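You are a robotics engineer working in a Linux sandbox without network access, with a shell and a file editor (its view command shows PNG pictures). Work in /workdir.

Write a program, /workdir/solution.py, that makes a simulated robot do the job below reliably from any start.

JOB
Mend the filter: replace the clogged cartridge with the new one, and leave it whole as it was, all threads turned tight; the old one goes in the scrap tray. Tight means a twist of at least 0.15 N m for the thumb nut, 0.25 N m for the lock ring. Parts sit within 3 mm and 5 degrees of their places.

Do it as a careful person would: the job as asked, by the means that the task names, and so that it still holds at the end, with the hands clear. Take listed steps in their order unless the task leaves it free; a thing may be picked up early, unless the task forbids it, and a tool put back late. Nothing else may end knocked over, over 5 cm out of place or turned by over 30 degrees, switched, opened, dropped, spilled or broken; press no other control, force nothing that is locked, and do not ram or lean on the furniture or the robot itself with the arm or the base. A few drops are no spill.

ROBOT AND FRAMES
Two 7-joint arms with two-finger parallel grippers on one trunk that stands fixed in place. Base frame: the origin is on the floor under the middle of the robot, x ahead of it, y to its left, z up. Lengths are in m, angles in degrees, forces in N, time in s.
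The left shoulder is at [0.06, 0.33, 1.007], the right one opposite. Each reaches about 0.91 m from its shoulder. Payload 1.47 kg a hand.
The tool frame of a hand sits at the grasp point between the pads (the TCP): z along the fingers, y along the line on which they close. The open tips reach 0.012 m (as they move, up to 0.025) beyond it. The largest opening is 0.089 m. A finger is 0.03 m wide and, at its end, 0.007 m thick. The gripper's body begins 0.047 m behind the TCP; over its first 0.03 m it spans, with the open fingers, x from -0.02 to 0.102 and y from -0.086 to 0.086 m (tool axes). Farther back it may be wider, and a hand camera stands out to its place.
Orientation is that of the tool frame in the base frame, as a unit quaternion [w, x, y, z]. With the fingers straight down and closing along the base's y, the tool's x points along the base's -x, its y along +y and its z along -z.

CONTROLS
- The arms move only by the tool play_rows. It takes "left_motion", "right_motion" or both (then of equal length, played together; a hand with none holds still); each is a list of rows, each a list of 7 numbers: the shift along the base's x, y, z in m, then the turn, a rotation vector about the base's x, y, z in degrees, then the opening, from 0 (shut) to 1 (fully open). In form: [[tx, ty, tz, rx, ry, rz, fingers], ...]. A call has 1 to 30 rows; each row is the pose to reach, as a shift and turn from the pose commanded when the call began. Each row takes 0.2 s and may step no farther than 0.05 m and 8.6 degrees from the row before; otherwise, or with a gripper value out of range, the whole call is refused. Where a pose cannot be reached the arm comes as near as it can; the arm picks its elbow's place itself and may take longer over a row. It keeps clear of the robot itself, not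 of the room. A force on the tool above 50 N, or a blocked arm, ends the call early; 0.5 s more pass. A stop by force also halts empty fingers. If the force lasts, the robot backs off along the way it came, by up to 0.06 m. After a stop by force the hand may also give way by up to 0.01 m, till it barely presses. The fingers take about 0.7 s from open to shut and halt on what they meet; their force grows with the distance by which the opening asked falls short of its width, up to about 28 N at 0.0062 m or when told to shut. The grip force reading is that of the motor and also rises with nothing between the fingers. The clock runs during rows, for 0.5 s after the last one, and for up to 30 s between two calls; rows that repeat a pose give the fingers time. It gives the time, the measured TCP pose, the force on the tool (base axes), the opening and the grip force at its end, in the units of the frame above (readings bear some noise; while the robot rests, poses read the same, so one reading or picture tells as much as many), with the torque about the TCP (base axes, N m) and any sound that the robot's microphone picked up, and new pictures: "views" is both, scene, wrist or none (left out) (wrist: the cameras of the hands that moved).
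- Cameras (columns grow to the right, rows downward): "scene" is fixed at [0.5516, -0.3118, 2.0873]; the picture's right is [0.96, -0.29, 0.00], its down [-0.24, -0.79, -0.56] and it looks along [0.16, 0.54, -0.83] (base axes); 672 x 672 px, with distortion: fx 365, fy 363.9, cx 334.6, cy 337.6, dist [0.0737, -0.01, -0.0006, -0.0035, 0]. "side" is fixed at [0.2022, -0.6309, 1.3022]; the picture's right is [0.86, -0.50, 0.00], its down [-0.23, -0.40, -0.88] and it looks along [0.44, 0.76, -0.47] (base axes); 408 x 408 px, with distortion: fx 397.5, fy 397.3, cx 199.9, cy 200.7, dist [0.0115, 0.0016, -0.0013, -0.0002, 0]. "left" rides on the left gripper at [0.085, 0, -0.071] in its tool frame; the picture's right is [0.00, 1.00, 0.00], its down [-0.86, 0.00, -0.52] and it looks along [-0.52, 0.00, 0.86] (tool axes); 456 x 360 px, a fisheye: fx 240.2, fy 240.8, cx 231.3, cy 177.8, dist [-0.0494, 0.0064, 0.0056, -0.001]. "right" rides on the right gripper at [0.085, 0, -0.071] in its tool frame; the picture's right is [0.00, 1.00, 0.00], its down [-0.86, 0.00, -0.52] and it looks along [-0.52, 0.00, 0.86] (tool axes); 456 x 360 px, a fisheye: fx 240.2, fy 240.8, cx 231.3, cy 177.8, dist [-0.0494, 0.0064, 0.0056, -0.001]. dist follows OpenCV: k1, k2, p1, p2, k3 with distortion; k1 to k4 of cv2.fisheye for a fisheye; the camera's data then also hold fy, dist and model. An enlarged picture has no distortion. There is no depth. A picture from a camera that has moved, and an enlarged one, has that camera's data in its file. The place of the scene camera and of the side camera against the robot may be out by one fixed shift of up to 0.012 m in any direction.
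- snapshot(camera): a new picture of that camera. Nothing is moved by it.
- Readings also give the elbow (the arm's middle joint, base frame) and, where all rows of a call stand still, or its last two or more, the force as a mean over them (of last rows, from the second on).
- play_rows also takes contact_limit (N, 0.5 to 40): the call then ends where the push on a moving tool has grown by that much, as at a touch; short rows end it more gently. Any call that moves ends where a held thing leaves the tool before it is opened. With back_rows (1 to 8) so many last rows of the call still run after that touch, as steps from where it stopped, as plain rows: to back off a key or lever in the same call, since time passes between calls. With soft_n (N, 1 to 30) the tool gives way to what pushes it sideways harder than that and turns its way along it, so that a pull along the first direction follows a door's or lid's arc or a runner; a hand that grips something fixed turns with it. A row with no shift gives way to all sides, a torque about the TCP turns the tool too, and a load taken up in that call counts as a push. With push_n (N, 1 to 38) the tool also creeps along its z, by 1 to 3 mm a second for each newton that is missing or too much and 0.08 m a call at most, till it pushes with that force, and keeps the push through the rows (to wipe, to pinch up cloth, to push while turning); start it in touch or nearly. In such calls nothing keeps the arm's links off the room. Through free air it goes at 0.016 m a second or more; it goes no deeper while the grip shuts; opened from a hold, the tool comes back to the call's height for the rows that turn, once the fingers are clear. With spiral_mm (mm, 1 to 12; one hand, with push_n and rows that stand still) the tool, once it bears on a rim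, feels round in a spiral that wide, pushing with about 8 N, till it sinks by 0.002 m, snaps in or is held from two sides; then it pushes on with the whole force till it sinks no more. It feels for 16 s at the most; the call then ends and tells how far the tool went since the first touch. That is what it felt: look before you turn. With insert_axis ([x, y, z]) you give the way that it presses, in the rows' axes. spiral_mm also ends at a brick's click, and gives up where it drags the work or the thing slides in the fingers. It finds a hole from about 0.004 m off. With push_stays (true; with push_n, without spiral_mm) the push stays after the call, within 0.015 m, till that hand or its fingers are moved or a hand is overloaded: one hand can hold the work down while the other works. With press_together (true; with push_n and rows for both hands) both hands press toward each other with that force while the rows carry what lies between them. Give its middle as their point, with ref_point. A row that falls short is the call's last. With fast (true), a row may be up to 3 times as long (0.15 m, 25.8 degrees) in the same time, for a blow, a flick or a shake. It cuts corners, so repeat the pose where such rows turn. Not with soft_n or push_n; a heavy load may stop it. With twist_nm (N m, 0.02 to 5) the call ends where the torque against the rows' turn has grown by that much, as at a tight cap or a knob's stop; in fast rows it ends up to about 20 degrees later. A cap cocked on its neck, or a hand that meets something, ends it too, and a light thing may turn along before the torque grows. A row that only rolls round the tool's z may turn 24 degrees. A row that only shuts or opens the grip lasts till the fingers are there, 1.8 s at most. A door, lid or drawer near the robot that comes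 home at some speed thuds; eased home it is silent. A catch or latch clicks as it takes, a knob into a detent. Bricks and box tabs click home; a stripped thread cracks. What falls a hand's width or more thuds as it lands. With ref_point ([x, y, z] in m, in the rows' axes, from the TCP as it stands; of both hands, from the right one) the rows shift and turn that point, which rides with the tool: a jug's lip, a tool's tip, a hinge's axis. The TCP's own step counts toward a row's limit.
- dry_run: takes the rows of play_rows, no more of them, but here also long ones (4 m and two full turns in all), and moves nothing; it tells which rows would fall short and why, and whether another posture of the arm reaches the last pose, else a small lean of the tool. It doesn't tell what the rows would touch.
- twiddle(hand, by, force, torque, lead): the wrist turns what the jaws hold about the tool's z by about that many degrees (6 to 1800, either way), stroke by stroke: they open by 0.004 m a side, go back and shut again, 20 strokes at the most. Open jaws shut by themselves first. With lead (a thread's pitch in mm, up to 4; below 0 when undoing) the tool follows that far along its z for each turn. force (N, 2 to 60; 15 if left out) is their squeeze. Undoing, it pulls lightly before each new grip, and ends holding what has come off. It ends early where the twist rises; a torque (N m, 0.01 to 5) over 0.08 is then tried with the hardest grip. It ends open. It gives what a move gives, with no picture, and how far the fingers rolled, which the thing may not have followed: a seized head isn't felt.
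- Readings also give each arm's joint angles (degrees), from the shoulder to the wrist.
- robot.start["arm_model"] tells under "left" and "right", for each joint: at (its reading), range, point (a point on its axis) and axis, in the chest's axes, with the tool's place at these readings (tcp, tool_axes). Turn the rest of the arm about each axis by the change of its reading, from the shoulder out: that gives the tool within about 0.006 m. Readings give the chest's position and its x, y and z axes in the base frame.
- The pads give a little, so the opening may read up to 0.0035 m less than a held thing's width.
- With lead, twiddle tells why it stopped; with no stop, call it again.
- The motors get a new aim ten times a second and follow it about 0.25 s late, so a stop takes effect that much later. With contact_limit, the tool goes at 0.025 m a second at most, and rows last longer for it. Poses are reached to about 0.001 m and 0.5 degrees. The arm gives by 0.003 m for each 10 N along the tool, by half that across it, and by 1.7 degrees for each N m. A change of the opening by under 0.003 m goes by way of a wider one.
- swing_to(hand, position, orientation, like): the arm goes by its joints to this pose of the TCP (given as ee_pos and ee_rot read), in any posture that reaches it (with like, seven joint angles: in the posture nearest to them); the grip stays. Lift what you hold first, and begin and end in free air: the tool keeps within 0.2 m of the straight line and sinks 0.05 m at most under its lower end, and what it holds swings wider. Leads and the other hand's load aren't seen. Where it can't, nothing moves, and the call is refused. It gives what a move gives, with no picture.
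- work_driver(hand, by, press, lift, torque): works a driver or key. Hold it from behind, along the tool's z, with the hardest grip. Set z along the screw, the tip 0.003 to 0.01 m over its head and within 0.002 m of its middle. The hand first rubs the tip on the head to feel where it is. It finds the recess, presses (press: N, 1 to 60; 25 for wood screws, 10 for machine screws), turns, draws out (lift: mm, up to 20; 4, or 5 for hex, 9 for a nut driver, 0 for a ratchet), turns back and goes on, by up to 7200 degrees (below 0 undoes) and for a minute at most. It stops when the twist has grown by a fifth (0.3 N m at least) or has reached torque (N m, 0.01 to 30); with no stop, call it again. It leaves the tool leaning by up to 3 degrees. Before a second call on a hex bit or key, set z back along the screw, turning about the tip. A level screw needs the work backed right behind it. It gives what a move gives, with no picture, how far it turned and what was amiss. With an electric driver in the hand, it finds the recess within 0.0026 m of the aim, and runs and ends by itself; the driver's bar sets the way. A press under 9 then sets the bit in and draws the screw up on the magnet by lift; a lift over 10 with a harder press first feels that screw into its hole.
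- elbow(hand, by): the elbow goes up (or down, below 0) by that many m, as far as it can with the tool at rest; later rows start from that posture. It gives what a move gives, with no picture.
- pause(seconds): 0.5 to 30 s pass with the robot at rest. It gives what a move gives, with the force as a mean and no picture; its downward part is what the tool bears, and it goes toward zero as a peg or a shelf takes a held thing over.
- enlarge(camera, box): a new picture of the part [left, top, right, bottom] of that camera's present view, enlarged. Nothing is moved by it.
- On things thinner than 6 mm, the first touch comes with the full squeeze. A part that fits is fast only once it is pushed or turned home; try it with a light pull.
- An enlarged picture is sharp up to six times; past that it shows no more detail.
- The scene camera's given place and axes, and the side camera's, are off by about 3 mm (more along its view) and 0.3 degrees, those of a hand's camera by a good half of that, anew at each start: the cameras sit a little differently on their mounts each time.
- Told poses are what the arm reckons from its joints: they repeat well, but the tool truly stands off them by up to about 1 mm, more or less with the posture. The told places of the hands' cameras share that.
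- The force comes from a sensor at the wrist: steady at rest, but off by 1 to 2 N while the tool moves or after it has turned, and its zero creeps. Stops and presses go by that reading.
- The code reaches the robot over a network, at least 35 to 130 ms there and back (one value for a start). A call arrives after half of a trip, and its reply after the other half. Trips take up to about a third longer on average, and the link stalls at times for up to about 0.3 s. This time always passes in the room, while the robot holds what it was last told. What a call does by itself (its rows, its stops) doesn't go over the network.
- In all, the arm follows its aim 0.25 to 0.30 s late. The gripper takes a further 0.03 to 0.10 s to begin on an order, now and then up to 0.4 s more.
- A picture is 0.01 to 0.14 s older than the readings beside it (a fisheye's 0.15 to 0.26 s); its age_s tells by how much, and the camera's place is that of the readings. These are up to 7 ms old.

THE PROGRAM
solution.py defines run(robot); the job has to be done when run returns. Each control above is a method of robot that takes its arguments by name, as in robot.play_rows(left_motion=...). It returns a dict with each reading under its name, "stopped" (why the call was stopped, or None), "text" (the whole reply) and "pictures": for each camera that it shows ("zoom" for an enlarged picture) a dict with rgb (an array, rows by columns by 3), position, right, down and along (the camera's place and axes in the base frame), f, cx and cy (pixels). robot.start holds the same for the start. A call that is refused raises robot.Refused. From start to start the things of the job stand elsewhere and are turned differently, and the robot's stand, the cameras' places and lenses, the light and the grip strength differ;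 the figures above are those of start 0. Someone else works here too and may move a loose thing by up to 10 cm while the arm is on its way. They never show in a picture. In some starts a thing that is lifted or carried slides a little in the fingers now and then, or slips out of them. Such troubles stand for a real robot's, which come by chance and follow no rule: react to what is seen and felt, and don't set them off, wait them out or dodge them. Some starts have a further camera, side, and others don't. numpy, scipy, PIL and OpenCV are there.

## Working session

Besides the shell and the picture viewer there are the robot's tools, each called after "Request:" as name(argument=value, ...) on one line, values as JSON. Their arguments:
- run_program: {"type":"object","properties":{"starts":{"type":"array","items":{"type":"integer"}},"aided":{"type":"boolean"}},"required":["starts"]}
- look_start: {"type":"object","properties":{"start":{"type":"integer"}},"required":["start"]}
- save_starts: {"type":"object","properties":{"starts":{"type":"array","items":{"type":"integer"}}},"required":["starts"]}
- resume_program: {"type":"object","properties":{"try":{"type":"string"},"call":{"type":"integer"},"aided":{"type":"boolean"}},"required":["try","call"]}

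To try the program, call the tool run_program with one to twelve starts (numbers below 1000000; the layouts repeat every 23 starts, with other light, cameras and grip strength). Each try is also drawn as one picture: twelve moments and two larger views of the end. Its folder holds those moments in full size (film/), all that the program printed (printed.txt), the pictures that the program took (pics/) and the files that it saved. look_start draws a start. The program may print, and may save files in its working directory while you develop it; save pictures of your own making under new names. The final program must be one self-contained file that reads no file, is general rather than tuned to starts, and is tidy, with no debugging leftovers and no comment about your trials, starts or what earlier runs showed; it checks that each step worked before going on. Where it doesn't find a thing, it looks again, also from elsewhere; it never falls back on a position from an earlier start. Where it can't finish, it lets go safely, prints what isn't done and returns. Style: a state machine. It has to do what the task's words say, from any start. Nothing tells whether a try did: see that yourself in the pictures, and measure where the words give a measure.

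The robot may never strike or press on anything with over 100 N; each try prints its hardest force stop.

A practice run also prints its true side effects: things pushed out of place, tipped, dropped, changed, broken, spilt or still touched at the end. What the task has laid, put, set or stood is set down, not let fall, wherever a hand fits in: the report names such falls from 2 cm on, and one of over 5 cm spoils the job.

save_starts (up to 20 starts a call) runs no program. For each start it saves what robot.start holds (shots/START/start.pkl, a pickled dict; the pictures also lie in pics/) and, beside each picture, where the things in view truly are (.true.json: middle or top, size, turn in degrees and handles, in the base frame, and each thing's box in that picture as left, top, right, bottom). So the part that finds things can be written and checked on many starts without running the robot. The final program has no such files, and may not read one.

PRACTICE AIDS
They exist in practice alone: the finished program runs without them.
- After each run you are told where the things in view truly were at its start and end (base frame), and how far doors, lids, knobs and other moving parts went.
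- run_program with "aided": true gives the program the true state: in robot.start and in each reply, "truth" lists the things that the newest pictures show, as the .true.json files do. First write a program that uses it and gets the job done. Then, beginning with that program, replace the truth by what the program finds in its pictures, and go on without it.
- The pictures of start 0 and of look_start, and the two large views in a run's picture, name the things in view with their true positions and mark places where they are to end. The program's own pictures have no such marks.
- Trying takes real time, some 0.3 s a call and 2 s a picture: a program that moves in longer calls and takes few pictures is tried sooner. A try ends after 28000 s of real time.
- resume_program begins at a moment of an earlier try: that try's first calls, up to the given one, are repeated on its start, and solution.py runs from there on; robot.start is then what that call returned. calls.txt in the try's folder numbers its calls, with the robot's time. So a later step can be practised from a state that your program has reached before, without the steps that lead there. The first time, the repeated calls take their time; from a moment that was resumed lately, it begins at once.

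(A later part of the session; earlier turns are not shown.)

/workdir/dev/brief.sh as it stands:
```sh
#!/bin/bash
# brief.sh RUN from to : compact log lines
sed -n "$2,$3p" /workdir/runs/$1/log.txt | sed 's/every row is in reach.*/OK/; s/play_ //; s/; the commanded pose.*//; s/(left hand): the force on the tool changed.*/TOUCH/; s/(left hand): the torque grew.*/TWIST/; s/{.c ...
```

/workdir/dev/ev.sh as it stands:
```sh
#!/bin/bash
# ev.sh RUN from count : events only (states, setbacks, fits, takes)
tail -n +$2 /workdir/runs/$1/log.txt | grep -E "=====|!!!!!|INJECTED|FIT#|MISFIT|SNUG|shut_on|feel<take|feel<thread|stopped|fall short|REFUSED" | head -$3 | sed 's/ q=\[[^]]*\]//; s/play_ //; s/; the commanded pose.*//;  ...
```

Request:
run_program(starts=[60,61,62,63,64,65,66,67,68,69,70,71], aided=true)

```text
start 60: the program ran to its end; ended at 1405 s after 767 calls; force stops 0; side effects: none; picture: runs/019_start60/film.png
truly, at the start (base frame, m): filter head middle [0.667, 0.203, 0.829], turned -82.0 degrees; new cartridge middle [0.704, 0.448, 0.785], turned 42.0 degrees; end disc middle [0.667, 0.203, 0.893], turned -82.0 degrees; filter dome middle [0.667, 0.203, 0.866], turned -82.0 degrees; thumb nut middle [0.667, 0.203, 0.904], turned -82.0 degrees; lock ring middle [0.667, 0.203, 0.81], turned -82.0 degrees; clogged cartridge middle [0.667, 0.203, 0.852], turned -82.0 degrees; filter scrap top [0.647, -0.108, 0.753], turned -93.0 degrees
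truly, at the end (base frame, m): filter head middle [0.67, 0.202, 0.829], turned -82.0 degrees; new cartridge middle [0.67, 0.201, 0.852], turned 53.0 degrees; end disc middle [0.67, 0.202, 0.893], turned -104.0 degrees; filter dome middle [0.671, 0.201, 0.866], turned -87.0 degrees; thumb nut middle [0.67, 0.202, 0.904], turned -74.0 degrees; lock ring middle [0.67, 0.202, 0.811], turned 143.0 degrees; clogged cartridge middle [0.696, 0.057, 0.795], turned 131.0 degrees; filter scrap top [0.693, 0.062, 0.759], turned 18.0 degrees; filter board middle [0.66, 0.131, 0.744], turned -93.0 degrees; scrap tray middle [0.693, 0.061, 0.77], turned 18.0 degrees
injected ('park_disc', 'move', 'set_down', 1, 0.6095102495850164)
PARK_DISC: the end disc slipped out
injected ('fit_nut', 'move', 'thread_on', 1, 0.4396680994033551)
FIT_NUT: the thumb nut slipped out
injected ('fit_dome', 'move', 'lift', 1, 0.735514357589694)
FIT_DOME: the dome slipped out
TIGHTEN_RING: something is in the way of the grip on the ring
The lock ring went tight too soon; it is undone again.
The lock ring went tight too soon; it is undone again.
The filter is mended.
visits {'UNDO_RING': 3, 'PARK_DOME': 3, 'PARK_DISC': 2, 'SCRAP_OLD': 2, 'FIT_NUT': 3, 'FIT_DOME': 5, 'TIGHTEN_RING': 4, 'CHECK': 2} real 2859

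start 61: the program ran to its end; ended at 1343 s after 734 calls; force stops 0; side effects: none; picture: runs/019_start61/film.png
truly, at the start (base frame, m): filter head middle [0.713, 0.19, 0.829], turned -99.0 degrees; new cartridge middle [0.693, 0.346, 0.785], turned 20.0 degrees; end disc middle [0.713, 0.19, 0.893], turned -99.0 degrees; filter dome middle [0.713, 0.19, 0.866], turned -99.0 degrees; thumb nut middle [0.713, 0.19, 0.904], turned -99.0 degrees; lock ring middle [0.713, 0.19, 0.81], turned -99.0 degrees; clogged cartridge middle [0.713, 0.19, 0.852], turned -99.0 degrees; filter scrap top [0.769, -0.046, 0.753], turned -89.0 degrees
truly, at the end (base frame, m): filter head middle [0.712, 0.192, 0.829], turned -99.0 degrees; new cartridge middle [0.712, 0.192, 0.852], turned -25.0 degrees; end disc middle [0.713, 0.192, 0.893], turned -14.0 degrees; filter dome middle [0.713, 0.192, 0.866], turned -98.0 degrees; thumb nut middle [0.712, 0.192, 0.904], turned -120.0 degrees; lock ring middle [0.712, 0.192, 0.81], turned -30.0 degrees; clogged cartridge middle [0.772, -0.046, 0.789], turned -114.0 degrees; filter scrap top [0.77, -0.045, 0.753], turned -89.0 degrees; filter board middle [0.767, 0.195, 0.744], turned -89.0 degrees
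injected ('park_nut', 'move', 'set_down', 1, 0.4568806111811286)
PARK_NUT: the thumb nut slipped out
FIT_DISC: the end disc slipped out
injected ('fit_nut', 'move', 'lift', 1, 0.8895985634108645)
FIT_NUT: the thumb nut slipped out
injected ('fit_nut', 'move', 'thread_on', 1, 0.4515874666970422)
FIT_NUT: the thumb nut slipped out
FIT_NUT: the thumb nut slipped out
FIT_NUT: the left arm did not get there
FIT_NUT: the thumb nut slipped out
The filter is mended.
visits {'PARK_NUT': 2, 'FIT_DISC': 3, 'FIT_NUT': 10, 'FIT_DOME': 2} real 2763

start 62: the program ran to its end; ended at 1529 s after 799 calls; force stops 0; side effects: filter old was dropped, not set down; picture: runs/019_start62/film.png
truly, at the start (base frame, m): filter head middle [0.645, 0.366, 0.829], turned -65.0 degrees; new cartridge middle [0.746, 0.223, 0.785], turned 6.0 degrees; end disc middle [0.645, 0.366, 0.893], turned -65.0 degrees; filter dome middle [0.645, 0.366, 0.866], turned -65.0 degrees; thumb nut middle [0.645, 0.366, 0.904], turned -65.0 degrees; lock ring middle [0.645, 0.366, 0.81], turned -65.0 degrees; clogged cartridge middle [0.645, 0.366, 0.852], turned -65.0 degrees; filter scrap top [0.681, 0.004, 0.753], turned -89.0 degrees; scrap tray middle [0.681, 0.004, 0.764], turned -89.0 degrees
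truly, at the end (base frame, m): filter head middle [0.646, 0.365, 0.829], turned -66.0 degrees; new cartridge middle [0.646, 0.365, 0.852], turned -27.0 degrees; end disc middle [0.646, 0.365, 0.893], turned -70.0 degrees; filter dome middle [0.646, 0.365, 0.866], turned -38.0 degrees; thumb nut middle [0.646, 0.365, 0.904], turned 55.0 degrees; lock ring middle [0.646, 0.365, 0.81], turned 19.0 degrees; clogged cartridge middle [0.701, 0.024, 0.769], turned -11.0 degrees; filter scrap top [0.681, 0.003, 0.753], turned -89.0 degrees; filter board middle [0.676, 0.243, 0.744], turned -89.0 degrees; scrap tray middle [0.681, 0.003, 0.764], turned -89.0 degrees
injected ('scrap_old', 'move', 'set_down', 1, 0.4919298678903756)
SCRAP_OLD: the clogged cartridge slipped out
SCRAP_OLD: the clogged cartridge cannot be reached
SCRAP_OLD: the clogged cartridge cannot be reached
injected ('fit_new', 'move', 'thread_on', 1, 0.5201930187707086)
FIT_NEW: the new cartridge slipped out
FIT_DISC: the end disc slipped out
injected ('fit_dome', 'move', 'lift', 1, 0.9284766710768004)
FIT_DOME: the dome slipped out
FIT_DOME: the dome cannot be reached
The filter is mended.
visits {'SCRAP_OLD': 4, 'FIT_NEW': 4, 'FIT_DISC': 12, 'FIT_DOME': 3} real 3087

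start 63: the program ran to its end; ended at 2764 s after 1416 calls; force stops 0; side effects: filter new on the floor; picture: runs/019_start63/film.png
truly, at the start (base frame, m): filter head middle [0.68, 0.162, 0.829], turned -54.0 degrees; new cartridge middle [0.772, 0.351, 0.785], turned 3.0 degrees; end disc middle [0.68, 0.162, 0.893], turned -54.0 degrees; filter dome middle [0.68, 0.162, 0.866], turned -54.0 degrees; thumb nut middle [0.68, 0.162, 0.904], turned -54.0 degrees; lock ring middle [0.68, 0.162, 0.81], turned -54.0 degrees; clogged cartridge middle [0.68, 0.162, 0.852], turned -54.0 degrees; filter scrap top [0.681, -0.116, 0.753], turned -92.0 degrees
truly, at the end (base frame, m): filter head middle [0.676, 0.165, 0.829], turned -54.0 degrees; new cartridge middle [0.333, 0.913, 0.016], turned 99.0 degrees; end disc middle [0.599, 0.001, 0.754], turned -109.0 degrees; filter dome middle [0.649, 0.319, 0.804], turned 80.0 degrees; thumb nut middle [0.621, 0.06, 0.755], turned 169.0 degrees; lock ring middle [0.65, 0.319, 0.758], turned 160.0 degrees; clogged cartridge middle [0.684, -0.115, 0.789], turned -59.0 degrees; filter scrap top [0.682, -0.116, 0.753], turned -92.0 degrees
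injected ('park_dome', 'move', 'set_down', 1, 0.2657505228152537)
PARK_DOME: the dome slipped out
injected ('fit_new', 'move', 'thread_on', 1, 0.842323123940623)
FIT_NEW: the new cartridge slipped out
FIT_NEW: the fingers missed the new cartridge
FIT_NEW: the new cartridge cannot be reached
FIT_NEW: the new cartridge keeps eluding the hand
FIT_NEW: the new cartridge cannot be reached
FIT_NEW: the new cartridge cannot be reached
FIT_NEW: the new cartridge keeps eluding the hand
FIT_NEW: the new cartridge is nowhere to be seen
FIT_NEW: the new cartridge cannot be reached
FIT_NEW: the new cartridge cannot be reached
FIT_NEW: the new cartridge cannot be reached
FIT_NEW: the new cartridge cannot be reached
FIT_NEW: the new cartridge cannot be reached
FIT_NEW: the new cartridge cannot be reached
FIT_NEW: the new cartridge cannot be reached
FIT_NEW: the new cartridge cannot be reached
Gave up at FIT_NEW. Not done: fitting the new cartridge; putting the end disc back; tightening the thumb nut; putting the dome back; tightening the lock ring
visits {'PARK_DOME': 2, 'FIT_NEW': 16} real 5225

start 64: the program ran to its end; ended at 815 s after 430 calls; force stops 0; side effects: none; picture: runs/019_start64/film.png
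truly, at the start (base frame, m): filter head middle [0.704, 0.107, 0.829], turned -112.0 degrees; new cartridge middle [0.821, 0.248, 0.785], turned -165.0 degrees; end disc middle [0.704, 0.107, 0.893], turned -112.0 degrees; filter dome middle [0.704, 0.107, 0.866], turned -112.0 degrees; thumb nut middle [0.704, 0.107, 0.904], turned -112.0 degrees; lock ring middle [0.704, 0.107, 0.81], turned -112.0 degrees; clogged cartridge middle [0.704, 0.107, 0.852], turned -112.0 degrees; filter scrap top [0.644, -0.2, 0.753], turned -98.0 degrees; scrap tray middle [0.644, -0.2, 0.764], turned -98.0 degrees
truly, at the end (base frame, m): filter head middle [0.705, 0.108, 0.829], turned -112.0 degrees; new cartridge middle [0.706, 0.108, 0.852], turned -179.0 degrees; end disc middle [0.705, 0.107, 0.893], turned -125.0 degrees; filter dome middle [0.706, 0.108, 0.866], turned -112.0 degrees; thumb nut middle [0.705, 0.108, 0.904], turned 9.0 degrees; lock ring middle [0.705, 0.108, 0.81], turned -50.0 degrees; clogged cartridge middle [0.647, -0.201, 0.789], turned -120.0 degrees; filter scrap top [0.645, -0.2, 0.753], turned -98.0 degrees; filter board middle [0.68, 0.037, 0.744], turned -98.0 degrees
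injected ('park_nut', 'move', 'set_down', 1, 0.6269028776024874)
PARK_NUT: the thumb nut slipped out
injected ('fit_disc', 'move', 'lift', 1, 0.7174616421962156)
FIT_DISC: the end disc slipped out
injected ('fit_nut', 'move', 'lift', 1, 0.8490766522866964)
FIT_NUT: the thumb nut slipped out
The filter is mended.
visits {'PARK_NUT': 2, 'FIT_DISC': 2, 'FIT_NUT': 2} real 1543

start 65: the program ran to its end; ended at 825 s after 420 calls; force stops 0; side effects: none; picture: runs/019_start65/film.png
truly, at the start (base frame, m): filter head middle [0.62, 0.157, 0.829], turned -104.0 degrees; new cartridge middle [0.747, 0.458, 0.785], turned -51.0 degrees; end disc middle [0.62, 0.157, 0.893], turned -104.0 degrees; filter dome middle [0.62, 0.157, 0.866], turned -104.0 degrees; thumb nut middle [0.62, 0.157, 0.904], turned -104.0 degrees; lock ring middle [0.62, 0.157, 0.81], turned -104.0 degrees; clogged cartridge middle [0.62, 0.157, 0.852], turned -104.0 degrees; filter scrap top [0.677, -0.075, 0.753], turned -87.0 degrees
truly, at the end (base frame, m): filter head middle [0.621, 0.158, 0.829], turned -104.0 degrees; new cartridge middle [0.622, 0.158, 0.852], turned -80.0 degrees; end disc middle [0.621, 0.158, 0.893], turned -123.0 degrees; filter dome middle [0.621, 0.158, 0.866], turned -105.0 degrees; thumb nut middle [0.621, 0.158, 0.904], turned 180.0 degrees; lock ring middle [0.621, 0.158, 0.81], turned -37.0 degrees; clogged cartridge middle [0.678, -0.074, 0.789], turned -105.0 degrees; filter scrap top [0.677, -0.074, 0.753], turned -87.0 degrees; filter board middle [0.666, 0.165, 0.744], turned -87.0 degrees
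injected ('park_nut', 'move', 'set_down', 1, 0.42044913761589564)
PARK_NUT: the thumb nut slipped out
injected ('fit_nut', 'move', 'lift', 1, 0.4485663349855963)
FIT_NUT: the thumb nut slipped out
injected ('fit_dome', 'move', 'lift', 1, 0.5952841287541729)
FIT_DOME: the dome slipped out
The filter is mended.
visits {'PARK_NUT': 2, 'FIT_NUT': 2, 'FIT_DOME': 2} real 1564

start 66: the program ran to its end; ended at 923 s after 517 calls; force stops 0; side effects: none; picture: runs/019_start66/film.png
truly, at the start (base frame, m): filter head middle [0.701, 0.183, 0.829], turned -109.0 degrees; new cartridge middle [0.775, 0.369, 0.785], turned -8.0 degrees; end disc middle [0.701, 0.183, 0.893], turned -109.0 degrees; filter dome middle [0.701, 0.183, 0.866], turned -109.0 degrees; thumb nut middle [0.701, 0.183, 0.904], turned -109.0 degrees; lock ring middle [0.701, 0.183, 0.81], turned -109.0 degrees; clogged cartridge middle [0.701, 0.183, 0.852], turned -109.0 degrees; filter scrap top [0.715, -0.17, 0.753], turned -91.0 degrees
truly, at the end (base frame, m): filter head middle [0.704, 0.183, 0.829], turned -109.0 degrees; new cartridge middle [0.704, 0.183, 0.852], turned -22.0 degrees; end disc middle [0.704, 0.183, 0.893], turned -131.0 degrees; filter dome middle [0.682, 0.019, 0.804], turned -122.0 degrees; thumb nut middle [0.704, 0.183, 0.904], turned -115.0 degrees; lock ring middle [0.681, 0.019, 0.758], turned -51.0 degrees; clogged cartridge middle [0.716, -0.169, 0.789], turned -118.0 degrees; filter scrap top [0.716, -0.17, 0.753], turned -91.0 degrees; filter board middle [0.722, 0.07, 0.744], turned -91.0 degrees
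injected ('park_disc', 'move', 'set_down', 1, 0.2541730872331178)
PARK_DISC: the end disc slipped out
injected ('fit_new', 'move', 'lift', 1, 0.4916631482026911)
FIT_NEW: the new cartridge slipped out
injected ('fit_disc', 'move', 'lift', 1, 0.7384017224589372)
FIT_DISC: the end disc slipped out
TIGHTEN_NUT: row 1 steps farther than a row can; nothing moved
TIGHTEN_NUT: the left arm did not get there
TIGHTEN_NUT: the left arm did not get there
TIGHTEN_NUT: the left arm did not get there
TIGHTEN_NUT: the left arm did not get there
TIGHTEN_NUT: the left arm did not get there
TIGHTEN_NUT: the left arm did not get there
TIGHTEN_NUT: the left arm did not get there
TIGHTEN_NUT: the left arm did not get there
TIGHTEN_NUT: the left arm did not get there
TIGHTEN_NUT: the left arm did not get there
TIGHTEN_NUT: the left arm did not get there
TIGHTEN_NUT: the left arm did not get there
TIGHTEN_NUT: the left arm did not get there
TIGHTEN_NUT: the left arm did not get there
TIGHTEN_NUT: the left arm did not get there
Gave up at TIGHTEN_NUT. Not done: tightening the thumb nut; putting the dome back; tightening the lock ring
visits {'PARK_DISC': 2, 'FIT_NEW': 2, 'FIT_DISC': 5, 'FIT_NUT': 2, 'TIGHTEN_NUT': 16} real 1751

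start 67: the program ran to its end; ended at 539 s after 380 calls; force stops 0; side effects: none; picture: runs/019_start67/film.png
truly, at the start (base frame, m): filter head middle [0.719, 0.28, 0.829], turned -130.0 degrees; new cartridge middle [0.824, 0.408, 0.785], turned -100.0 degrees; end disc middle [0.719, 0.28, 0.893], turned -130.0 degrees; filter dome middle [0.719, 0.28, 0.866], turned -130.0 degrees; thumb nut middle [0.719, 0.28, 0.904], turned -130.0 degrees; lock ring middle [0.719, 0.28, 0.81], turned -130.0 degrees; clogged cartridge middle [0.719, 0.28, 0.852], turned -130.0 degrees; filter scrap top [0.671, 0.095, 0.753], turned 70.0 degrees
truly, at the end (base frame, m): filter head middle [0.722, 0.282, 0.829], turned -130.0 degrees; new cartridge middle [0.825, 0.408, 0.785], turned -100.0 degrees; end disc middle [0.722, 0.282, 0.893], turned -130.0 degrees; filter dome middle [0.68, 0.42, 0.804], turned -117.0 degrees; thumb nut middle [0.642, 0.068, 0.759], turned 158.0 degrees; lock ring middle [0.68, 0.42, 0.758], turned -2.0 degrees; clogged cartridge middle [0.722, 0.282, 0.852], turned -130.0 degrees; filter scrap top [0.671, 0.095, 0.753], turned 70.0 degrees
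UNDO_RING: it found no way there; nothing moved
injected ('park_nut', 'move', 'set_down', 1, 0.5730336979438609)
PARK_NUT: the thumb nut slipped out
PARK_NUT: the thumb nut cannot be reached
PARK_NUT: the thumb nut cannot be reached
PARK_NUT: the thumb nut cannot be reached
PARK_NUT: the thumb nut cannot be reached
PARK_NUT: the thumb nut cannot be reached
PARK_NUT: the thumb nut cannot be reached
PARK_NUT: the thumb nut cannot be reached
PARK_NUT: the thumb nut cannot be reached
PARK_NUT: the thumb nut cannot be reached
PARK_NUT: the thumb nut cannot be reached
PARK_NUT: the thumb nut cannot be reached
PARK_NUT: the thumb nut cannot be reached
PARK_NUT: the thumb nut cannot be reached
PARK_NUT: the thumb nut cannot be reached
PARK_NUT: the thumb nut cannot be reached
Gave up at PARK_NUT. Not done: putting the clogged cartridge in the scrap tray; fitting the new cartridge; putting the end disc back; tightening the thumb nut; putting the dome back; tightening the lock ring
visits {'UNDO_RING': 2, 'PARK_NUT': 16} real 1142

start 68: the program ran to its end; ended at 820 s after 545 calls; force stops 0; side effects: none; picture: runs/019_start68/film.png
truly, at the start (base frame, m): filter head middle [0.629, 0.237, 0.829], turned -68.0 degrees; new cartridge middle [0.666, 0.435, 0.785], turned -76.0 degrees; end disc middle [0.629, 0.237, 0.893], turned -68.0 degrees; filter dome middle [0.629, 0.237, 0.866], turned -68.0 degrees; thumb nut middle [0.629, 0.237, 0.904], turned -68.0 degrees; lock ring middle [0.629, 0.237, 0.81], turned -68.0 degrees; clogged cartridge middle [0.629, 0.237, 0.852], turned -68.0 degrees; filter scrap top [0.644, -0.106, 0.753], turned -90.0 degrees
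truly, at the end (base frame, m): filter head middle [0.628, 0.237, 0.829], turned -68.0 degrees; new cartridge middle [0.629, 0.237, 0.852], turned -95.0 degrees; end disc middle [0.629, 0.237, 0.893], turned -67.0 degrees; filter dome middle [0.642, 0.079, 0.804], turned -82.0 degrees; thumb nut middle [0.057, 0.192, 0.052], turned 92.0 degrees; lock ring middle [0.642, 0.08, 0.758], turned -9.0 degrees; clogged cartridge middle [0.647, -0.108, 0.789], turned -81.0 degrees; filter scrap top [0.643, -0.106, 0.753], turned -90.0 degrees
injected ('park_nut', 'move', 'set_down', 1, 0.3055331823058718)
PARK_NUT: the thumb nut slipped out
injected ('fit_nut', 'move', 'thread_on', 1, 0.9480436488574049)
FIT_NUT: the thumb nut slipped out
FIT_NUT: the thumb nut is nowhere to be seen
FIT_NUT: the thumb nut is nowhere to be seen
FIT_NUT: the thumb nut is nowhere to be seen
FIT_NUT: the thumb nut is nowhere to be seen
FIT_NUT: the thumb nut is nowhere to be seen
FIT_NUT: the thumb nut is nowhere to be seen
FIT_NUT: the thumb nut is nowhere to be seen
FIT_NUT: the thumb nut is nowhere to be seen
FIT_NUT: the thumb nut is nowhere to be seen
FIT_NUT: the thumb nut is nowhere to be seen
FIT_NUT: the thumb nut is nowhere to be seen
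FIT_NUT: the thumb nut is nowhere to be seen
FIT_NUT: the thumb nut is nowhere to be seen
FIT_NUT: the thumb nut is nowhere to be seen
FIT_NUT: the thumb nut cannot be reached
Gave up at FIT_NUT. Not done: tightening the thumb nut; putting the dome back; tightening the lock ring
visits {'PARK_NUT': 2, 'FIT_NEW': 2, 'FIT_NUT': 16} real 1717

start 69: the program ran to its end; ended at 1051 s after 763 calls; force stops 0; side effects: filter old was dropped, not set down; picture: runs/019_start69/film.png
truly, at the start (base frame, m): filter head middle [0.687, 0.11, 0.829], turned -45.0 degrees; new cartridge middle [0.727, 0.393, 0.756], turned 175.0 degrees; end disc middle [0.687, 0.11, 0.893], turned -45.0 degrees; filter dome middle [0.687, 0.11, 0.866], turned -45.0 degrees; thumb nut middle [0.687, 0.11, 0.904], turned -45.0 degrees; lock ring middle [0.687, 0.11, 0.81], turned -45.0 degrees; clogged cartridge middle [0.687, 0.11, 0.852], turned -45.0 degrees; filter scrap top [0.65, -0.213, 0.753], turned -96.0 degrees
truly, at the end (base frame, m): filter head middle [0.681, 0.113, 0.829], turned -45.0 degrees; new cartridge middle [0.682, 0.113, 0.852], turned -38.0 degrees; end disc middle [0.628, 0.129, 0.777], turned 5.0 degrees; filter dome middle [0.632, -0.015, 0.804], turned -57.0 degrees; thumb nut middle [0.64, 0.28, 0.755], turned 108.0 degrees; lock ring middle [0.632, -0.015, 0.758], turned 16.0 degrees; clogged cartridge middle [0.653, -0.186, 0.782], turned -31.0 degrees; filter scrap top [0.651, -0.214, 0.753], turned -97.0 degrees
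injected ('scrap_old', 'move', 'set_down', 1, 0.4183720151721081)
SCRAP_OLD: the clogged cartridge slipped out
SCRAP_OLD: the clogged cartridge keeps eluding the hand
SCRAP_OLD: the fingers missed the clogged cartridge
injected ('fit_disc', 'move', 'thread_on', 1, 0.7534107692468308)
FIT_DISC: the end disc slipped out
FIT_DISC: the end disc cannot be reached
FIT_DISC: the end disc cannot be reached
FIT_DISC: the end disc cannot be reached
FIT_DISC: the end disc cannot be reached
FIT_DISC: the end disc cannot be reached
FIT_DISC: the end disc cannot be reached
FIT_DISC: the end disc cannot be reached
FIT_DISC: the fingers missed the end disc
FIT_DISC: the end disc cannot be reached
FIT_DISC: the end disc cannot be reached
FIT_DISC: the end disc cannot be reached
FIT_DISC: the end disc cannot be reached
FIT_DISC: the end disc cannot be reached
FIT_DISC: the end disc cannot be reached
FIT_DISC: the end disc cannot be reached
Gave up at FIT_DISC. Not done: putting the end disc back; tightening the thumb nut; putting the dome back; tightening the lock ring
visits {'SCRAP_OLD': 4, 'FIT_NEW': 2, 'FIT_DISC': 16} real 2339

start 70: the program ran to its end; ended at 1190 s after 626 calls; force stops 0; side effects: none; picture: runs/019_start70/film.png
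truly, at the start (base frame, m): filter head middle [0.651, 0.323, 0.829], turned -87.0 degrees; new cartridge middle [0.655, 0.164, 0.785], turned -111.0 degrees; end disc middle [0.651, 0.323, 0.893], turned -87.0 degrees; filter dome middle [0.651, 0.323, 0.866], turned -87.0 degrees; thumb nut middle [0.651, 0.323, 0.904], turned -87.0 degrees; lock ring middle [0.651, 0.323, 0.81], turned -87.0 degrees; clogged cartridge middle [0.651, 0.323, 0.852], turned -87.0 degrees; filter scrap top [0.647, -0.049, 0.753], turned -93.0 degrees
truly, at the end (base frame, m): filter head middle [0.652, 0.324, 0.829], turned -87.0 degrees; new cartridge middle [0.653, 0.324, 0.852], turned -98.0 degrees; end disc middle [0.653, 0.324, 0.893], turned -74.0 degrees; filter dome middle [0.653, 0.324, 0.866], turned -83.0 degrees; thumb nut middle [0.652, 0.324, 0.904], turned -132.0 degrees; lock ring middle [0.652, 0.324, 0.81], turned -15.0 degrees; clogged cartridge middle [0.647, -0.048, 0.789], turned -119.0 degrees; filter scrap top [0.647, -0.049, 0.753], turned -93.0 degrees; filter board middle [0.66, 0.191, 0.744], turned -93.0 degrees; scrap tray middle [0.647, -0.049, 0.764], turned -93.0 degrees
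PARK_NUT: the thumb nut slipped out
PARK_NUT: the thumb nut does not come free
injected ('park_nut', 'move', 'set_down', 1, 0.22007065344863116)
PARK_NUT: the thumb nut slipped out
FIT_DISC: the end disc slipped out
FIT_NUT: the thumb nut slipped out
injected ('fit_nut', 'move', 'thread_on', 1, 0.6161827367983392)
FIT_NUT: the thumb nut slipped out
injected ('fit_dome', 'move', 'lift', 1, 0.9317215927983582)
FIT_DOME: the dome slipped out
The filter is mended.
visits {'UNDO_NUT': 2, 'PARK_NUT': 4, 'FIT_DISC': 3, 'FIT_NUT': 7, 'FIT_DOME': 2} real 2304

start 71: the program ran to its end; ended at 833 s after 618 calls; force stops 0; side effects: filter disc on the floor; picture: runs/019_start71/film.png
truly, at the start (base frame, m): filter head middle [0.721, 0.27, 0.829], turned -90.0 degrees; new cartridge middle [0.669, 0.421, 0.785], turned 98.0 degrees; end disc middle [0.721, 0.27, 0.893], turned -90.0 degrees; filter dome middle [0.721, 0.27, 0.866], turned -90.0 degrees; thumb nut middle [0.721, 0.27, 0.904], turned -90.0 degrees; lock ring middle [0.721, 0.27, 0.81], turned -90.0 degrees; clogged cartridge middle [0.721, 0.27, 0.852], turned -90.0 degrees; filter scrap top [0.757, -0.013, 0.753], turned -87.0 degrees
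truly, at the end (base frame, m): filter head middle [0.722, 0.27, 0.829], turned -90.0 degrees; new cartridge middle [0.722, 0.27, 0.852], turned 85.0 degrees; filter dome middle [0.72, 0.121, 0.804], turned -102.0 degrees; thumb nut middle [0.679, 0.501, 0.755], turned -120.0 degrees; lock ring middle [0.719, 0.121, 0.758], turned -23.0 degrees; clogged cartridge middle [0.76, -0.012, 0.789], turned -88.0 degrees; filter scrap top [0.757, -0.013, 0.753], turned -87.0 degrees
injected ('park_nut', 'move', 'set_down', 1, 0.6082301609752025)
PARK_NUT: the thumb nut slipped out
injected ('fit_new', 'move', 'lift', 1, 0.3762843386567199)
FIT_NEW: the new cartridge slipped out
injected ('fit_disc', 'move', 'thread_on', 1, 0.8458594346538593)
FIT_DISC: the end disc slipped out
FIT_DISC: the end disc is nowhere to be seen
FIT_DISC: the end disc is nowhere to be seen
FIT_DISC: the end disc is nowhere to be seen
FIT_DISC: the end disc is nowhere to be seen
FIT_DISC: the end disc is nowhere to be seen
FIT_DISC: the end disc is nowhere to be seen
FIT_DISC: the end disc is nowhere to be seen
FIT_DISC: the end disc is nowhere to be seen
FIT_DISC: the end disc is nowhere to be seen
FIT_DISC: the end disc is nowhere to be seen
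FIT_DISC: the end disc is nowhere to be seen
FIT_DISC: the end disc is nowhere to be seen
FIT_DISC: the end disc is nowhere to be seen
FIT_DISC: the end disc is nowhere to be seen
Gave up at FIT_DISC. Not done: putting the end disc back; tightening the thumb nut; putting the dome back; tightening the lock ring
visits {'PARK_NUT': 2, 'FIT_NEW': 2, 'FIT_DISC': 16} real 1809
```

```bash
cd /workdir; n=$(grep -n "===== tighten_nut" runs/019_start66/log.txt | head -1 | cut -d: -f1); echo $n; W=230 dev/brief.sh 019_start66 $((n-8)) $((n+32)) q
```

```text
505
400 move<lift<thread_on<put_on t=749.7 p=[0.6599,0.3407,0.9655] h=1.0 a=89.9 F=[0.2,-0.1,-0.6] Tz=0.0 w=0.0232 q=[9,26,-13,83,6,71,-4]
401 move<thread_on<put_on<fit_nut t=753.4 p=[0.6858,0.188,0.9656] h=-12.9 a=90.2 F=[0.1,-0.3,-0.3] Tz=0.0 w=0.0232 q=[17,36,-7,66,4,78,-2]
402 enlar look<thread_on<put_on<fit_nut 
      FIT#77 rod's tip c=[0.7028 0.1836 0.9091] tilt=0 hd=0 score=0.65 moved=5.7 true=[0.703,0.183,0.829] tilt 0 err=[-0.2  0.6 80.1] 0.1s
      FIT#78 thumb nut c=[0.6855 0.1889 0.9441] tilt=0 hd=0 score=0.63 moved=0.7 true=[0.686,0.188,0.945] tilt 1 err=[-0.5  0.9 -0.9] 0.1s
403 move<lower_on<thread_on<put_on t=755.0 p=[0.7028,0.1823,0.9651] h=-12.9 a=90.2 F=[0.1,0.1,-0.4] Tz=0.0 w=0.0232 q=[17,42,-6,58,4,81,-2]
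404 feel<lower_on<thread_on<put_on t=756.9 p=[0.7028,0.1825,0.9443] h=-12.7 a=89.8 F=[-0.2,0.1,-0.3] Tz=0.0 w=0.0232 q=[17,41,-6,62,4,77,-2]
405 feel<lower_on<thread_on<put_on t=759.2 p=[0.7032,0.1832,0.9324] h=-12.7 a=89.9 F=[-1.4,1.5,-0.9] Tz=0.01 w=0.0232 q=[17,41,-6,64,4,75,-2] stopped in row 8 TOUCH
===== tighten_nut t 759.2 call 405
406 dry_r reaches<limit_to_reach<approach<tighten_nut OK
407 dry_r reaches<limit_to_reach<approach<tighten_nut OK
408 swivel<tighten<tighten_nut t=761.9 p=[0.7011,0.1833,0.932] h=-148.1 a=89.6 F=[-4.6,0.7,-0.6] Tz=-0.01 w=0.0232 q=[2,42,18,64,-12,76,-130]
409 set_opening<release<regrip<tighten t=763.5 p=[0.7011,0.1833,0.9321] h=-148.3 a=89.6 F=[-0.2,0.3,-0.3] Tz=-0.04 w=0.0412 q=[2,42,18,64,-12,76,-130]
410 swivel<regrip<tighten<tighten_nut t=767.2 p=[0.7031,0.1841,0.934] h=122.4 a=89.8 F=[-0.1,0.3,-0.2] Tz=-0.02 w=0.0412 q=[28,44,-26,63,18,77,127]
411 set_opening<shut_on<regrip<tighten t=768.5 p=[0.7022,0.1833,0.934] h=122.3 a=89.9 F=[-2.6,-0.5,0.3] Tz=-0.03 w=0.0232 q=[28,44,-26,63,18,77,127]
412 swivel<tighten<tighten_nut t=773.0 p=[0.7027,0.184,0.9332] h=-147.7 a=89.7 F=[-3.1,1.2,1.8] Tz=0.01 w=0.0232 q=[2,43,19,63,-13,76,-129]
413 set_opening<release<regrip<tighten t=774.0 p=[0.7033,0.1832,0.932] h=-147.7 a=89.7 F=[0.1,0.1,-0.1] Tz=-0.01 w=0.0412 q=[2,43,19,63,-13,76,-129]
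414 swivel<regrip<tighten<tighten_nut t=777.8 p=[0.703,0.1841,0.933] h=122.3 a=89.7 F=[-0.2,0.0,0.1] Tz=-0.01 w=0.0412 q=[29,44,-28,63,19,77,126]
415 set_opening<shut_on<regrip<tighten t=779.0 p=[0.7024,0.1836,0.9331] h=122.2 a=89.8 F=[-2.6,-0.4,0.6] Tz=0.0 w=0.0232 q=[29,44,-28,63,19,77,126]
416 swivel<tighten<tighten_nut t=782.8 p=[0.7029,0.184,0.9323] h=-147.8 a=89.8 F=[-3.2,0.5,0.4] Tz=0.01 w=0.0232 q=[1,43,20,63,-14,76,-129]
417 set_opening<release<regrip<tighten t=783.9 p=[0.7029,0.1838,0.9323] h=-148.0 a=89.9 F=[0.0,0.0,0.1] Tz=0.0 w=0.0412 q=[1,42,20,64,-13,76,-129]
418 swivel<regrip<tighten<tighten_nut t=787.6 p=[0.703,0.1836,0.9322] h=122.3 a=89.7 F=[0.0,-0.2,-0.2] Tz=0.0 w=0.0412 q=[28,44,-26,63,18,77,126]
419 set_opening<shut_on<regrip<tighten t=788.7 p=[0.7026,0.1835,0.9323] h=122.2 a=89.6 F=[-1.4,-0.6,0.3] Tz=0.01 w=0.0232 q=[28,44,-26,63,18,77,126]
420 swivel<tighten<tighten_nut t=792.4 p=[0.7026,0.1837,0.9315] h=-148.0 a=89.9 F=[-1.6,0.5,0.1] Tz=0.01 w=0.0232 q=[2,42,18,64,-12,76,-129]
421 set_opening<release<regrip<tighten t=793.5 p=[0.7026,0.1837,0.9316] h=-148.0 a=89.9 F=[-0.4,0.2,0.1] Tz=-0.02 w=0.0412 q=[2,42,18,63,-12,76,-129]
422 swivel<regrip<tighten<tighten_nut t=797.1 p=[0.7028,0.1835,0.9312] h=122.3 a=89.6 F=[-0.3,0.0,0.2] Tz=0.0 w=0.0412 q=[28,44,-26,63,18,77,127]
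423 set_opening<shut_on<regrip<tighten t=798.5 p=[0.7025,0.1833,0.9312] h=122.2 a=89.6 F=[-0.8,-0.3,0.1] Tz=-0.01 w=0.0232 q=[28,44,-26,63,18,77,127]
424 swivel<tighten<tighten_nut t=802.1 p=[0.7028,0.1838,0.9305] h=-148.0 a=89.8 F=[-1.0,0.1,-0.1] Tz=-0.03 w=0.0232 q=[2,43,19,64,-13,76,-129]
425 set_opening<release<regrip<tighten t=803.2 p=[0.7029,0.1838,0.9307] h=-147.8 a=89.8 F=[-0.3,0.0,0.0] Tz=-0.02 w=0.0412 q=[2,43,19,64,-13,76,-129]
426 swivel<regrip<tighten<tighten_nut t=806.9 p=[0.7031,0.1838,0.9307] h=122.2 a=89.8 F=[-0.2,0.0,0.3] Tz=0.01 w=0.0412 q=[29,44,-28,63,19,77,126]
427 set_opening<shut_on<regrip<tighten t=808.3 p=[0.7026,0.1835,0.9303] h=122.2 a=89.8 F=[-1.8,-0.2,0.2] Tz=0.0 w=0.0232 q=[29,44,-27,63,19,77,126]
428 swivel<tighten<tighten_nut t=812.0 p=[0.7028,0.1838,0.9296] h=-147.8 a=89.7 F=[-0.4,-0.1,0.0] Tz=-0.03 w=0.0232 q=[1,43,20,64,-14,76,-129]
429 set_opening<release<regrip<tighten t=813.1 p=[0.7028,0.1838,0.9297] h=-147.8 a=89.6 F=[0.0,0.0,-0.3] Tz=-0.01 w=0.0412 q=[1,43,20,64,-14,76,-128]
430 swivel<regrip<tighten<tighten_nut t=816.8 p=[0.7028,0.183,0.9294] h=122.3 a=89.9 F=[0.2,0.1,0.1] Tz=0.01 w=0.0412 q=[29,44,-27,64,19,76,126]
431 set_opening<shut_on<regrip<tighten t=817.9 p=[0.7029,0.1832,0.9294] h=122.1 a=89.9 F=[0.4,0.0,0.2] Tz=-0.02 w=0.0232 q=[29,44,-27,64,19,76,126]
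432 swivel<tighten<tighten_nut t=822.4 p=[0.703,0.184,0.9287] h=-148.0 a=89.9 F=[-0.7,0.2,-0.2] Tz=-0.02 w=0.0232 q=[2,43,18,64,-12,76,-129]
433 set_opening<release<regrip<tighten t=823.9 p=[0.703,0.184,0.9287] h=-148.0 a=89.9 F=[-0.1,-0.1,0.1] Tz=0.0 w=0.0412 q=[2,43,18,64,-12,76,-129]
434 swivel<regrip<tighten<tighten_nut t=827.6 p=[0.7031,0.1836,0.9292] h=122.1 a=89.8 F=[-0.2,-0.1,-0.1] Tz=0.01 w=0.0412 q=[28,44,-26,63,18,77,126]
435 set_opening<shut_on<regrip<tighten t=828.7 p=[0.7029,0.1834,0.9291] h=122.0 a=89.9 F=[-1.6,-0.6,0.2] Tz=0.0 w=0.0232 q=[28,44,-26,63,18,77,126]
436 swivel<tighten<tighten_nut t=833.2 p=[0.7031,0.184,0.9283] h=-147.8 a=89.8 F=[0.0,0.0,2.0] Tz=-0.03 w=0.0232 q=[2,43,19,64,-13,76,-129]
437 set_opening<release<regrip<tighten t=834.3 p=[0.703,0.1838,0.9272] h=-147.8 a=89.8 F=[0.1,0.1,0.1] Tz=-0.01 w=0.0412 q=[2,43,19,64,-13,75,-129]
```

View /workdir/runs/019_start60/film.png

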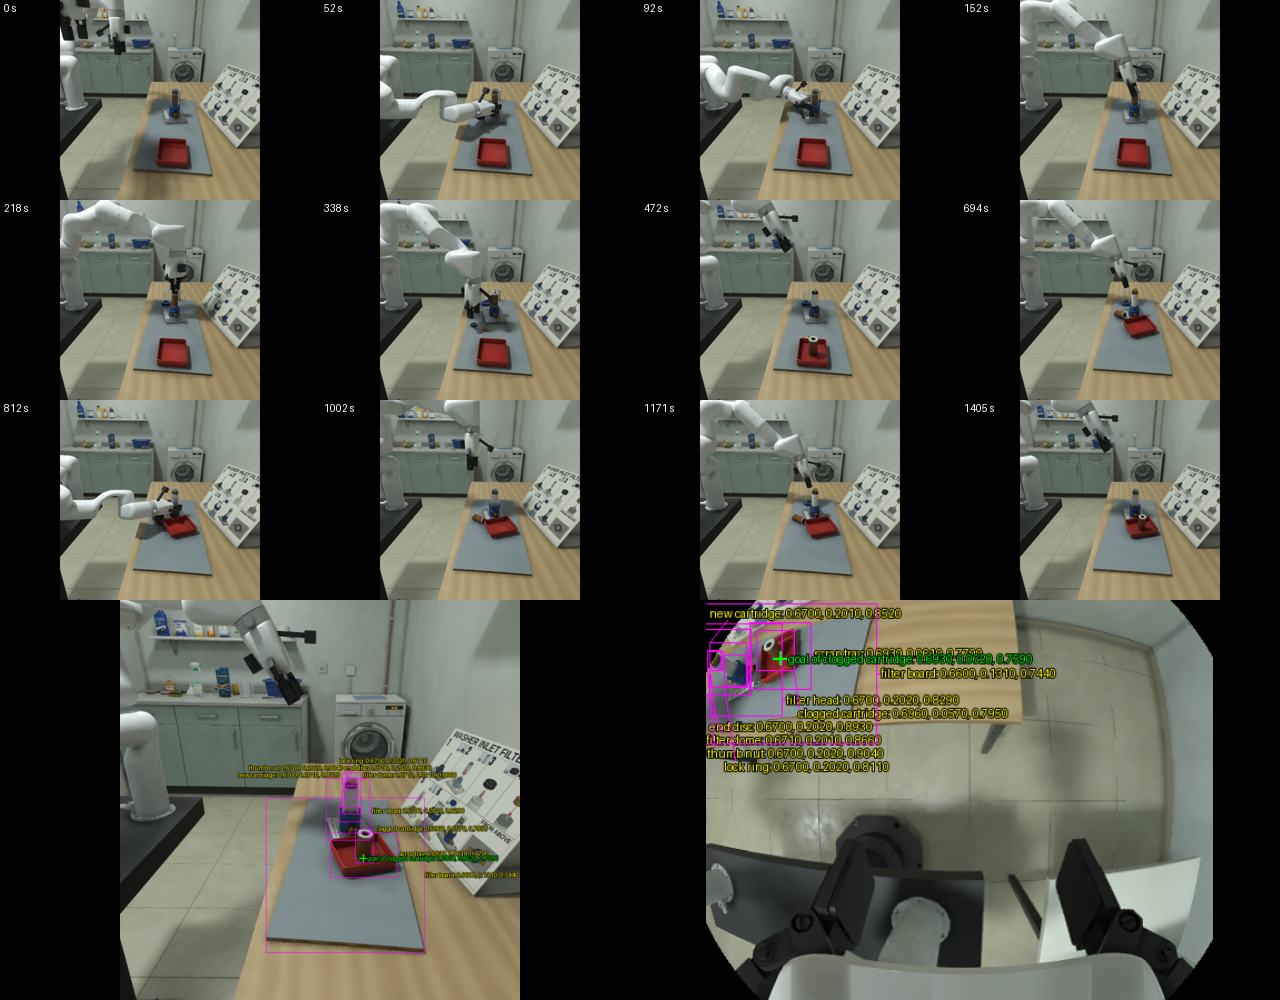

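```bash
cd /workdir && n=$(grep -n "===== fit_nut" runs/019_start60/log.txt | head -1 | cut -d: -f1); dev/ev.sh 019_start60 $n 75; tail -3 runs/019_start60/printed.txt | cut -c1-600
```

```text
===== fit_nut t 443.2 call 240
FIT#33 thumb nut c=[0.6192 0.0596 0.7544] tilt=0 hd=0 score=0.74 true=[0.62,0.061,0.755] tilt 0
246 feel<take p=[0.6195,0.059,0.7757] h=-25.7 a=90.0 w=0.0406
247 set_opening<shut_on p=[0.6197,0.0592,0.7758] h=-25.7 a=90.0 w=0.023
FIT#34 thumb nut c=[0.6189 0.0592 0.7543] tilt=0 hd=0 score=0.66 true=[0.62,0.06,0.755] tilt 1
INJECTED DROP ('fit_nut','move','thread_on',1,0.4396680994033551)
!!!!! fit_nut Setback the thumb nut slipped out
===== fit_nut t 465.9 call 256
FIT#35 thumb nut c=[ 0.6292 -0.0227  0.7607] tilt=90 hd=151 score=0.88 true=[0.63,-0.022,0.761] tilt 90
FIT#36 thumb nut c=[ 0.6272 -0.023   0.7595] tilt=91 hd=150 score=0.83 true=[0.63,-0.022,0.761] tilt 90
FIT#37 thumb nut c=[ 0.6254 -0.0231  0.7616] tilt=92 hd=150 score=0.79 true=[0.63,-0.022,0.761] tilt 90
268 feel<take p=[0.6218,-0.0227,0.7825] h=-179.5 a=109.9 w=0.0647
269 set_opening<shut_on p=[0.622,-0.023,0.7832] h=-179.5 a=110.0 w=0.0285
275 feel<set_down p=[0.6048,0.0566,0.8278] h=-26.7 a=23.8 w=0.0148 stopped in row 2 TOUCH
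FIT#38 thumb nut c=[0.6238 0.0584 0.7544] tilt=0 hd=0 score=0.35 true=[0.618,0.009,0.755] tilt 0
===== fit_nut t 507.5 call 278
FIT#39 thumb nut c=[0.6182 0.0599 0.7544] tilt=0 hd=0 score=0.25 true=[0.618,0.009,0.755] tilt 0
FIT#40 thumb nut c=[0.6171 0.0085 0.7544] tilt=0 hd=0 score=0.75 true=[0.618,0.009,0.755] tilt 0
FIT#41 thumb nut c=[0.6173 0.0089 0.7544] tilt=0 hd=0 score=0.60 true=[0.618,0.009,0.755] tilt 0
293 feel<take p=[0.6171,0.0088,0.7759] h=30.1 a=89.9 w=0.0402
294 set_opening<shut_on p=[0.6171,0.0087,0.776] h=30.1 a=89.9 w=0.025
FIT#42 thumb nut c=[0.6171 0.0082 0.7545] tilt=0 hd=0 score=0.41 true=[0.618,0.009,0.755] tilt 0
FIT#43 rod's tip c=[0.6667 0.2019 0.9094] tilt=0 hd=0 score=0.91 true=[0.667,0.203,0.829] tilt 0
FIT#44 thumb nut c=[0.6432 0.206  0.944 ] tilt=0 hd=0 score=0.73 true=[0.644,0.207,0.945] tilt 0
302 feel<lower_on p=[0.6671,0.2026,0.9323] h=-11.9 a=90.2 w=0.025 stopped in row 9 TOUCH
===== tighten_nut t 546.9 call 302
308 set_opening<shut_on p=[0.6674,0.2025,0.9328] h=122.9 a=90.2 w=0.025
312 set_opening<shut_on p=[0.6672,0.2025,0.9317] h=123.1 a=90.2 w=0.025
316 set_opening<shut_on p=[0.6674,0.202,0.9306] h=123.1 a=90.1 w=0.025
320 set_opening<shut_on p=[0.6669,0.2021,0.9302] h=123.1 a=89.8 w=0.025
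324 set_opening<shut_on p=[0.6671,0.202,0.9292] h=123.1 a=90.0 w=0.025
328 set_opening<shut_on p=[0.6672,0.2021,0.9278] h=123.1 a=90.1 w=0.025
332 set_opening<shut_on p=[0.6672,0.2023,0.9273] h=123.1 a=89.9 w=0.025
336 set_opening<shut_on p=[0.6672,0.2018,0.9259] h=123.0 a=90.0 w=0.025
337 swivel p=[0.6666,0.2023,0.9253] h=-10.9 a=89.9 w=0.025 stopped in row 15 TWIST
SNUG thumb nut False undone -33
355 swivel p=[0.6667,0.2022,0.9253] h=-49.1 a=90.0 w=0.023 stopped in row 3 TWIST
SNUG thumb nut True undone -43
364 feel<misfit p=[0.6666,0.2025,0.9347] h=-11.8 a=90.2 w=0.0117 stopped in row 4 TOUCH
MISFIT thumb nut 0.8
===== fit_dome t 658.1 call 365
FIT#45 lock ring c=[0.6201 0.3598 0.7579] tilt=0 hd=0 score=0.56 true=[0.621,0.361,0.758] tilt 0
371 feel<take p=[0.614,0.3594,0.8413] h=3.2 a=70.1 w=0.0644
372 set_opening<shut_on p=[0.614,0.3595,0.8414] h=3.3 a=70.1 w=0.0449
FIT#46 lock ring c=[0.6204 0.36   0.7579] tilt=0 hd=4 score=0.51 true=[0.621,0.361,0.758] tilt 0
INJECTED DROP ('fit_dome','move','lift',1,0.735514357589694)
!!!!! fit_dome Setback the dome slipped out
===== fit_dome t 679.0 call 380
FIT#47 dome c=[0.6224 0.3599 0.8039] tilt=0 hd=0 score=0.59 true=[0.623,0.361,0.804] tilt 0
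FIT#48 lock ring c=[0.6221 0.3601 0.7579] tilt=0 hd=0 score=0.55 true=[0.623,0.361,0.758] tilt 0
391 feel<take p=[0.6165,0.3598,0.8414] h=2.9 a=69.9 w=0.0647
392 set_opening<shut_on p=[0.6165,0.3598,0.8412] h=3.1 a=70.0 w=0.0449
FIT#49 lock ring c=[0.6226 0.3599 0.7577] tilt=0 hd=-2 score=0.50 true=[0.623,0.361,0.758] tilt 0
FIT#50 rod's tip c=[0.6664 0.2015 0.9094] tilt=0 hd=0 score=0.95 true=[0.667,0.203,0.829] tilt 0
FIT#51 lock ring c=[0.627  0.2101 0.9474] tilt=0 hd=-7 score=0.50 true=[0.628,0.211,0.949] tilt 1
400 feel<lower_on p=[0.6602,0.2038,0.9034] h=-12.1 a=69.7 w=0.0449 stopped in row 10 TOUCH
406 feel<misfit p=[0.6668,0.2021,0.946] h=-11.9 a=89.8 w=0.0 stopped in row 6 TOUCH
MISFIT dome 0.1
===== tighten_ring t 729.0 call 407
412 feel<applied p=[0.6606,0.2007,0.8238] h=5.4 a=10.2 w=0.078 stopped in row 10 TOUCH
!!!!! tighten_ring Setback something is in the way of the grip on the ring
===== tighten_ring t 749.7 call 415
422 set_opening<shut_on p=[0.6615,0.1979,0.8226] h=43.0 a=10.2 w=0.0577
426 set_opening<shut_on p=[0.6615,0.1974,0.8216] h=43.4 a=10.0 w=0.0589
430 set_opening<shut_on p=[0.6616,0.1976,0.8215] h=43.1 a=10.2 w=0.0585
431 swivel p=[0.6617,0.1977,0.8215] h=42.1 a=10.2 w=0.0585 stopped in row 2 TWIST
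SNUG lock ring False undone 561
439 set_opening<shut_on p=[0.6618,0.1972,0.8212] h=43.0 a=10.4 w=0.0581
443 set_opening<shut_on p=[0.6621,0.1973,0.8209] h=42.9 a=10.4 w=0.0589
447 set_opening<shut_on p=[0.6621,0.1964,0.8206] h=42.8 a=10.7 w=0.0585
448 swivel p=[0.6629,0.1961,0.8206] h=41.7 a=10.8 w=0.0585 stopped in row 3 TWIST
SNUG lock ring True undone 342
===== undo_ring t 824.9 call 452
460 set_opening<shut_on p=[0.6614,0.2045,0.8199] h=-31.8 a=10.1 w=0.0589
464 set_opening<shut_on p=[0.6622,0.2082,0.8206] h=-31.7 a=10.0 w=0.0585
The lock ring went tight too soon; it is undone again.
The filter is mended.
visits {'UNDO_RING': 3, 'PARK_DOME': 3, 'PARK_DISC': 2, 'SCRAP_OLD': 2, 'FIT_NUT': 3, 'FIT_DOME': 5, 'TIGHTEN_RING': 4, 'CHECK': 2} real 2859
```

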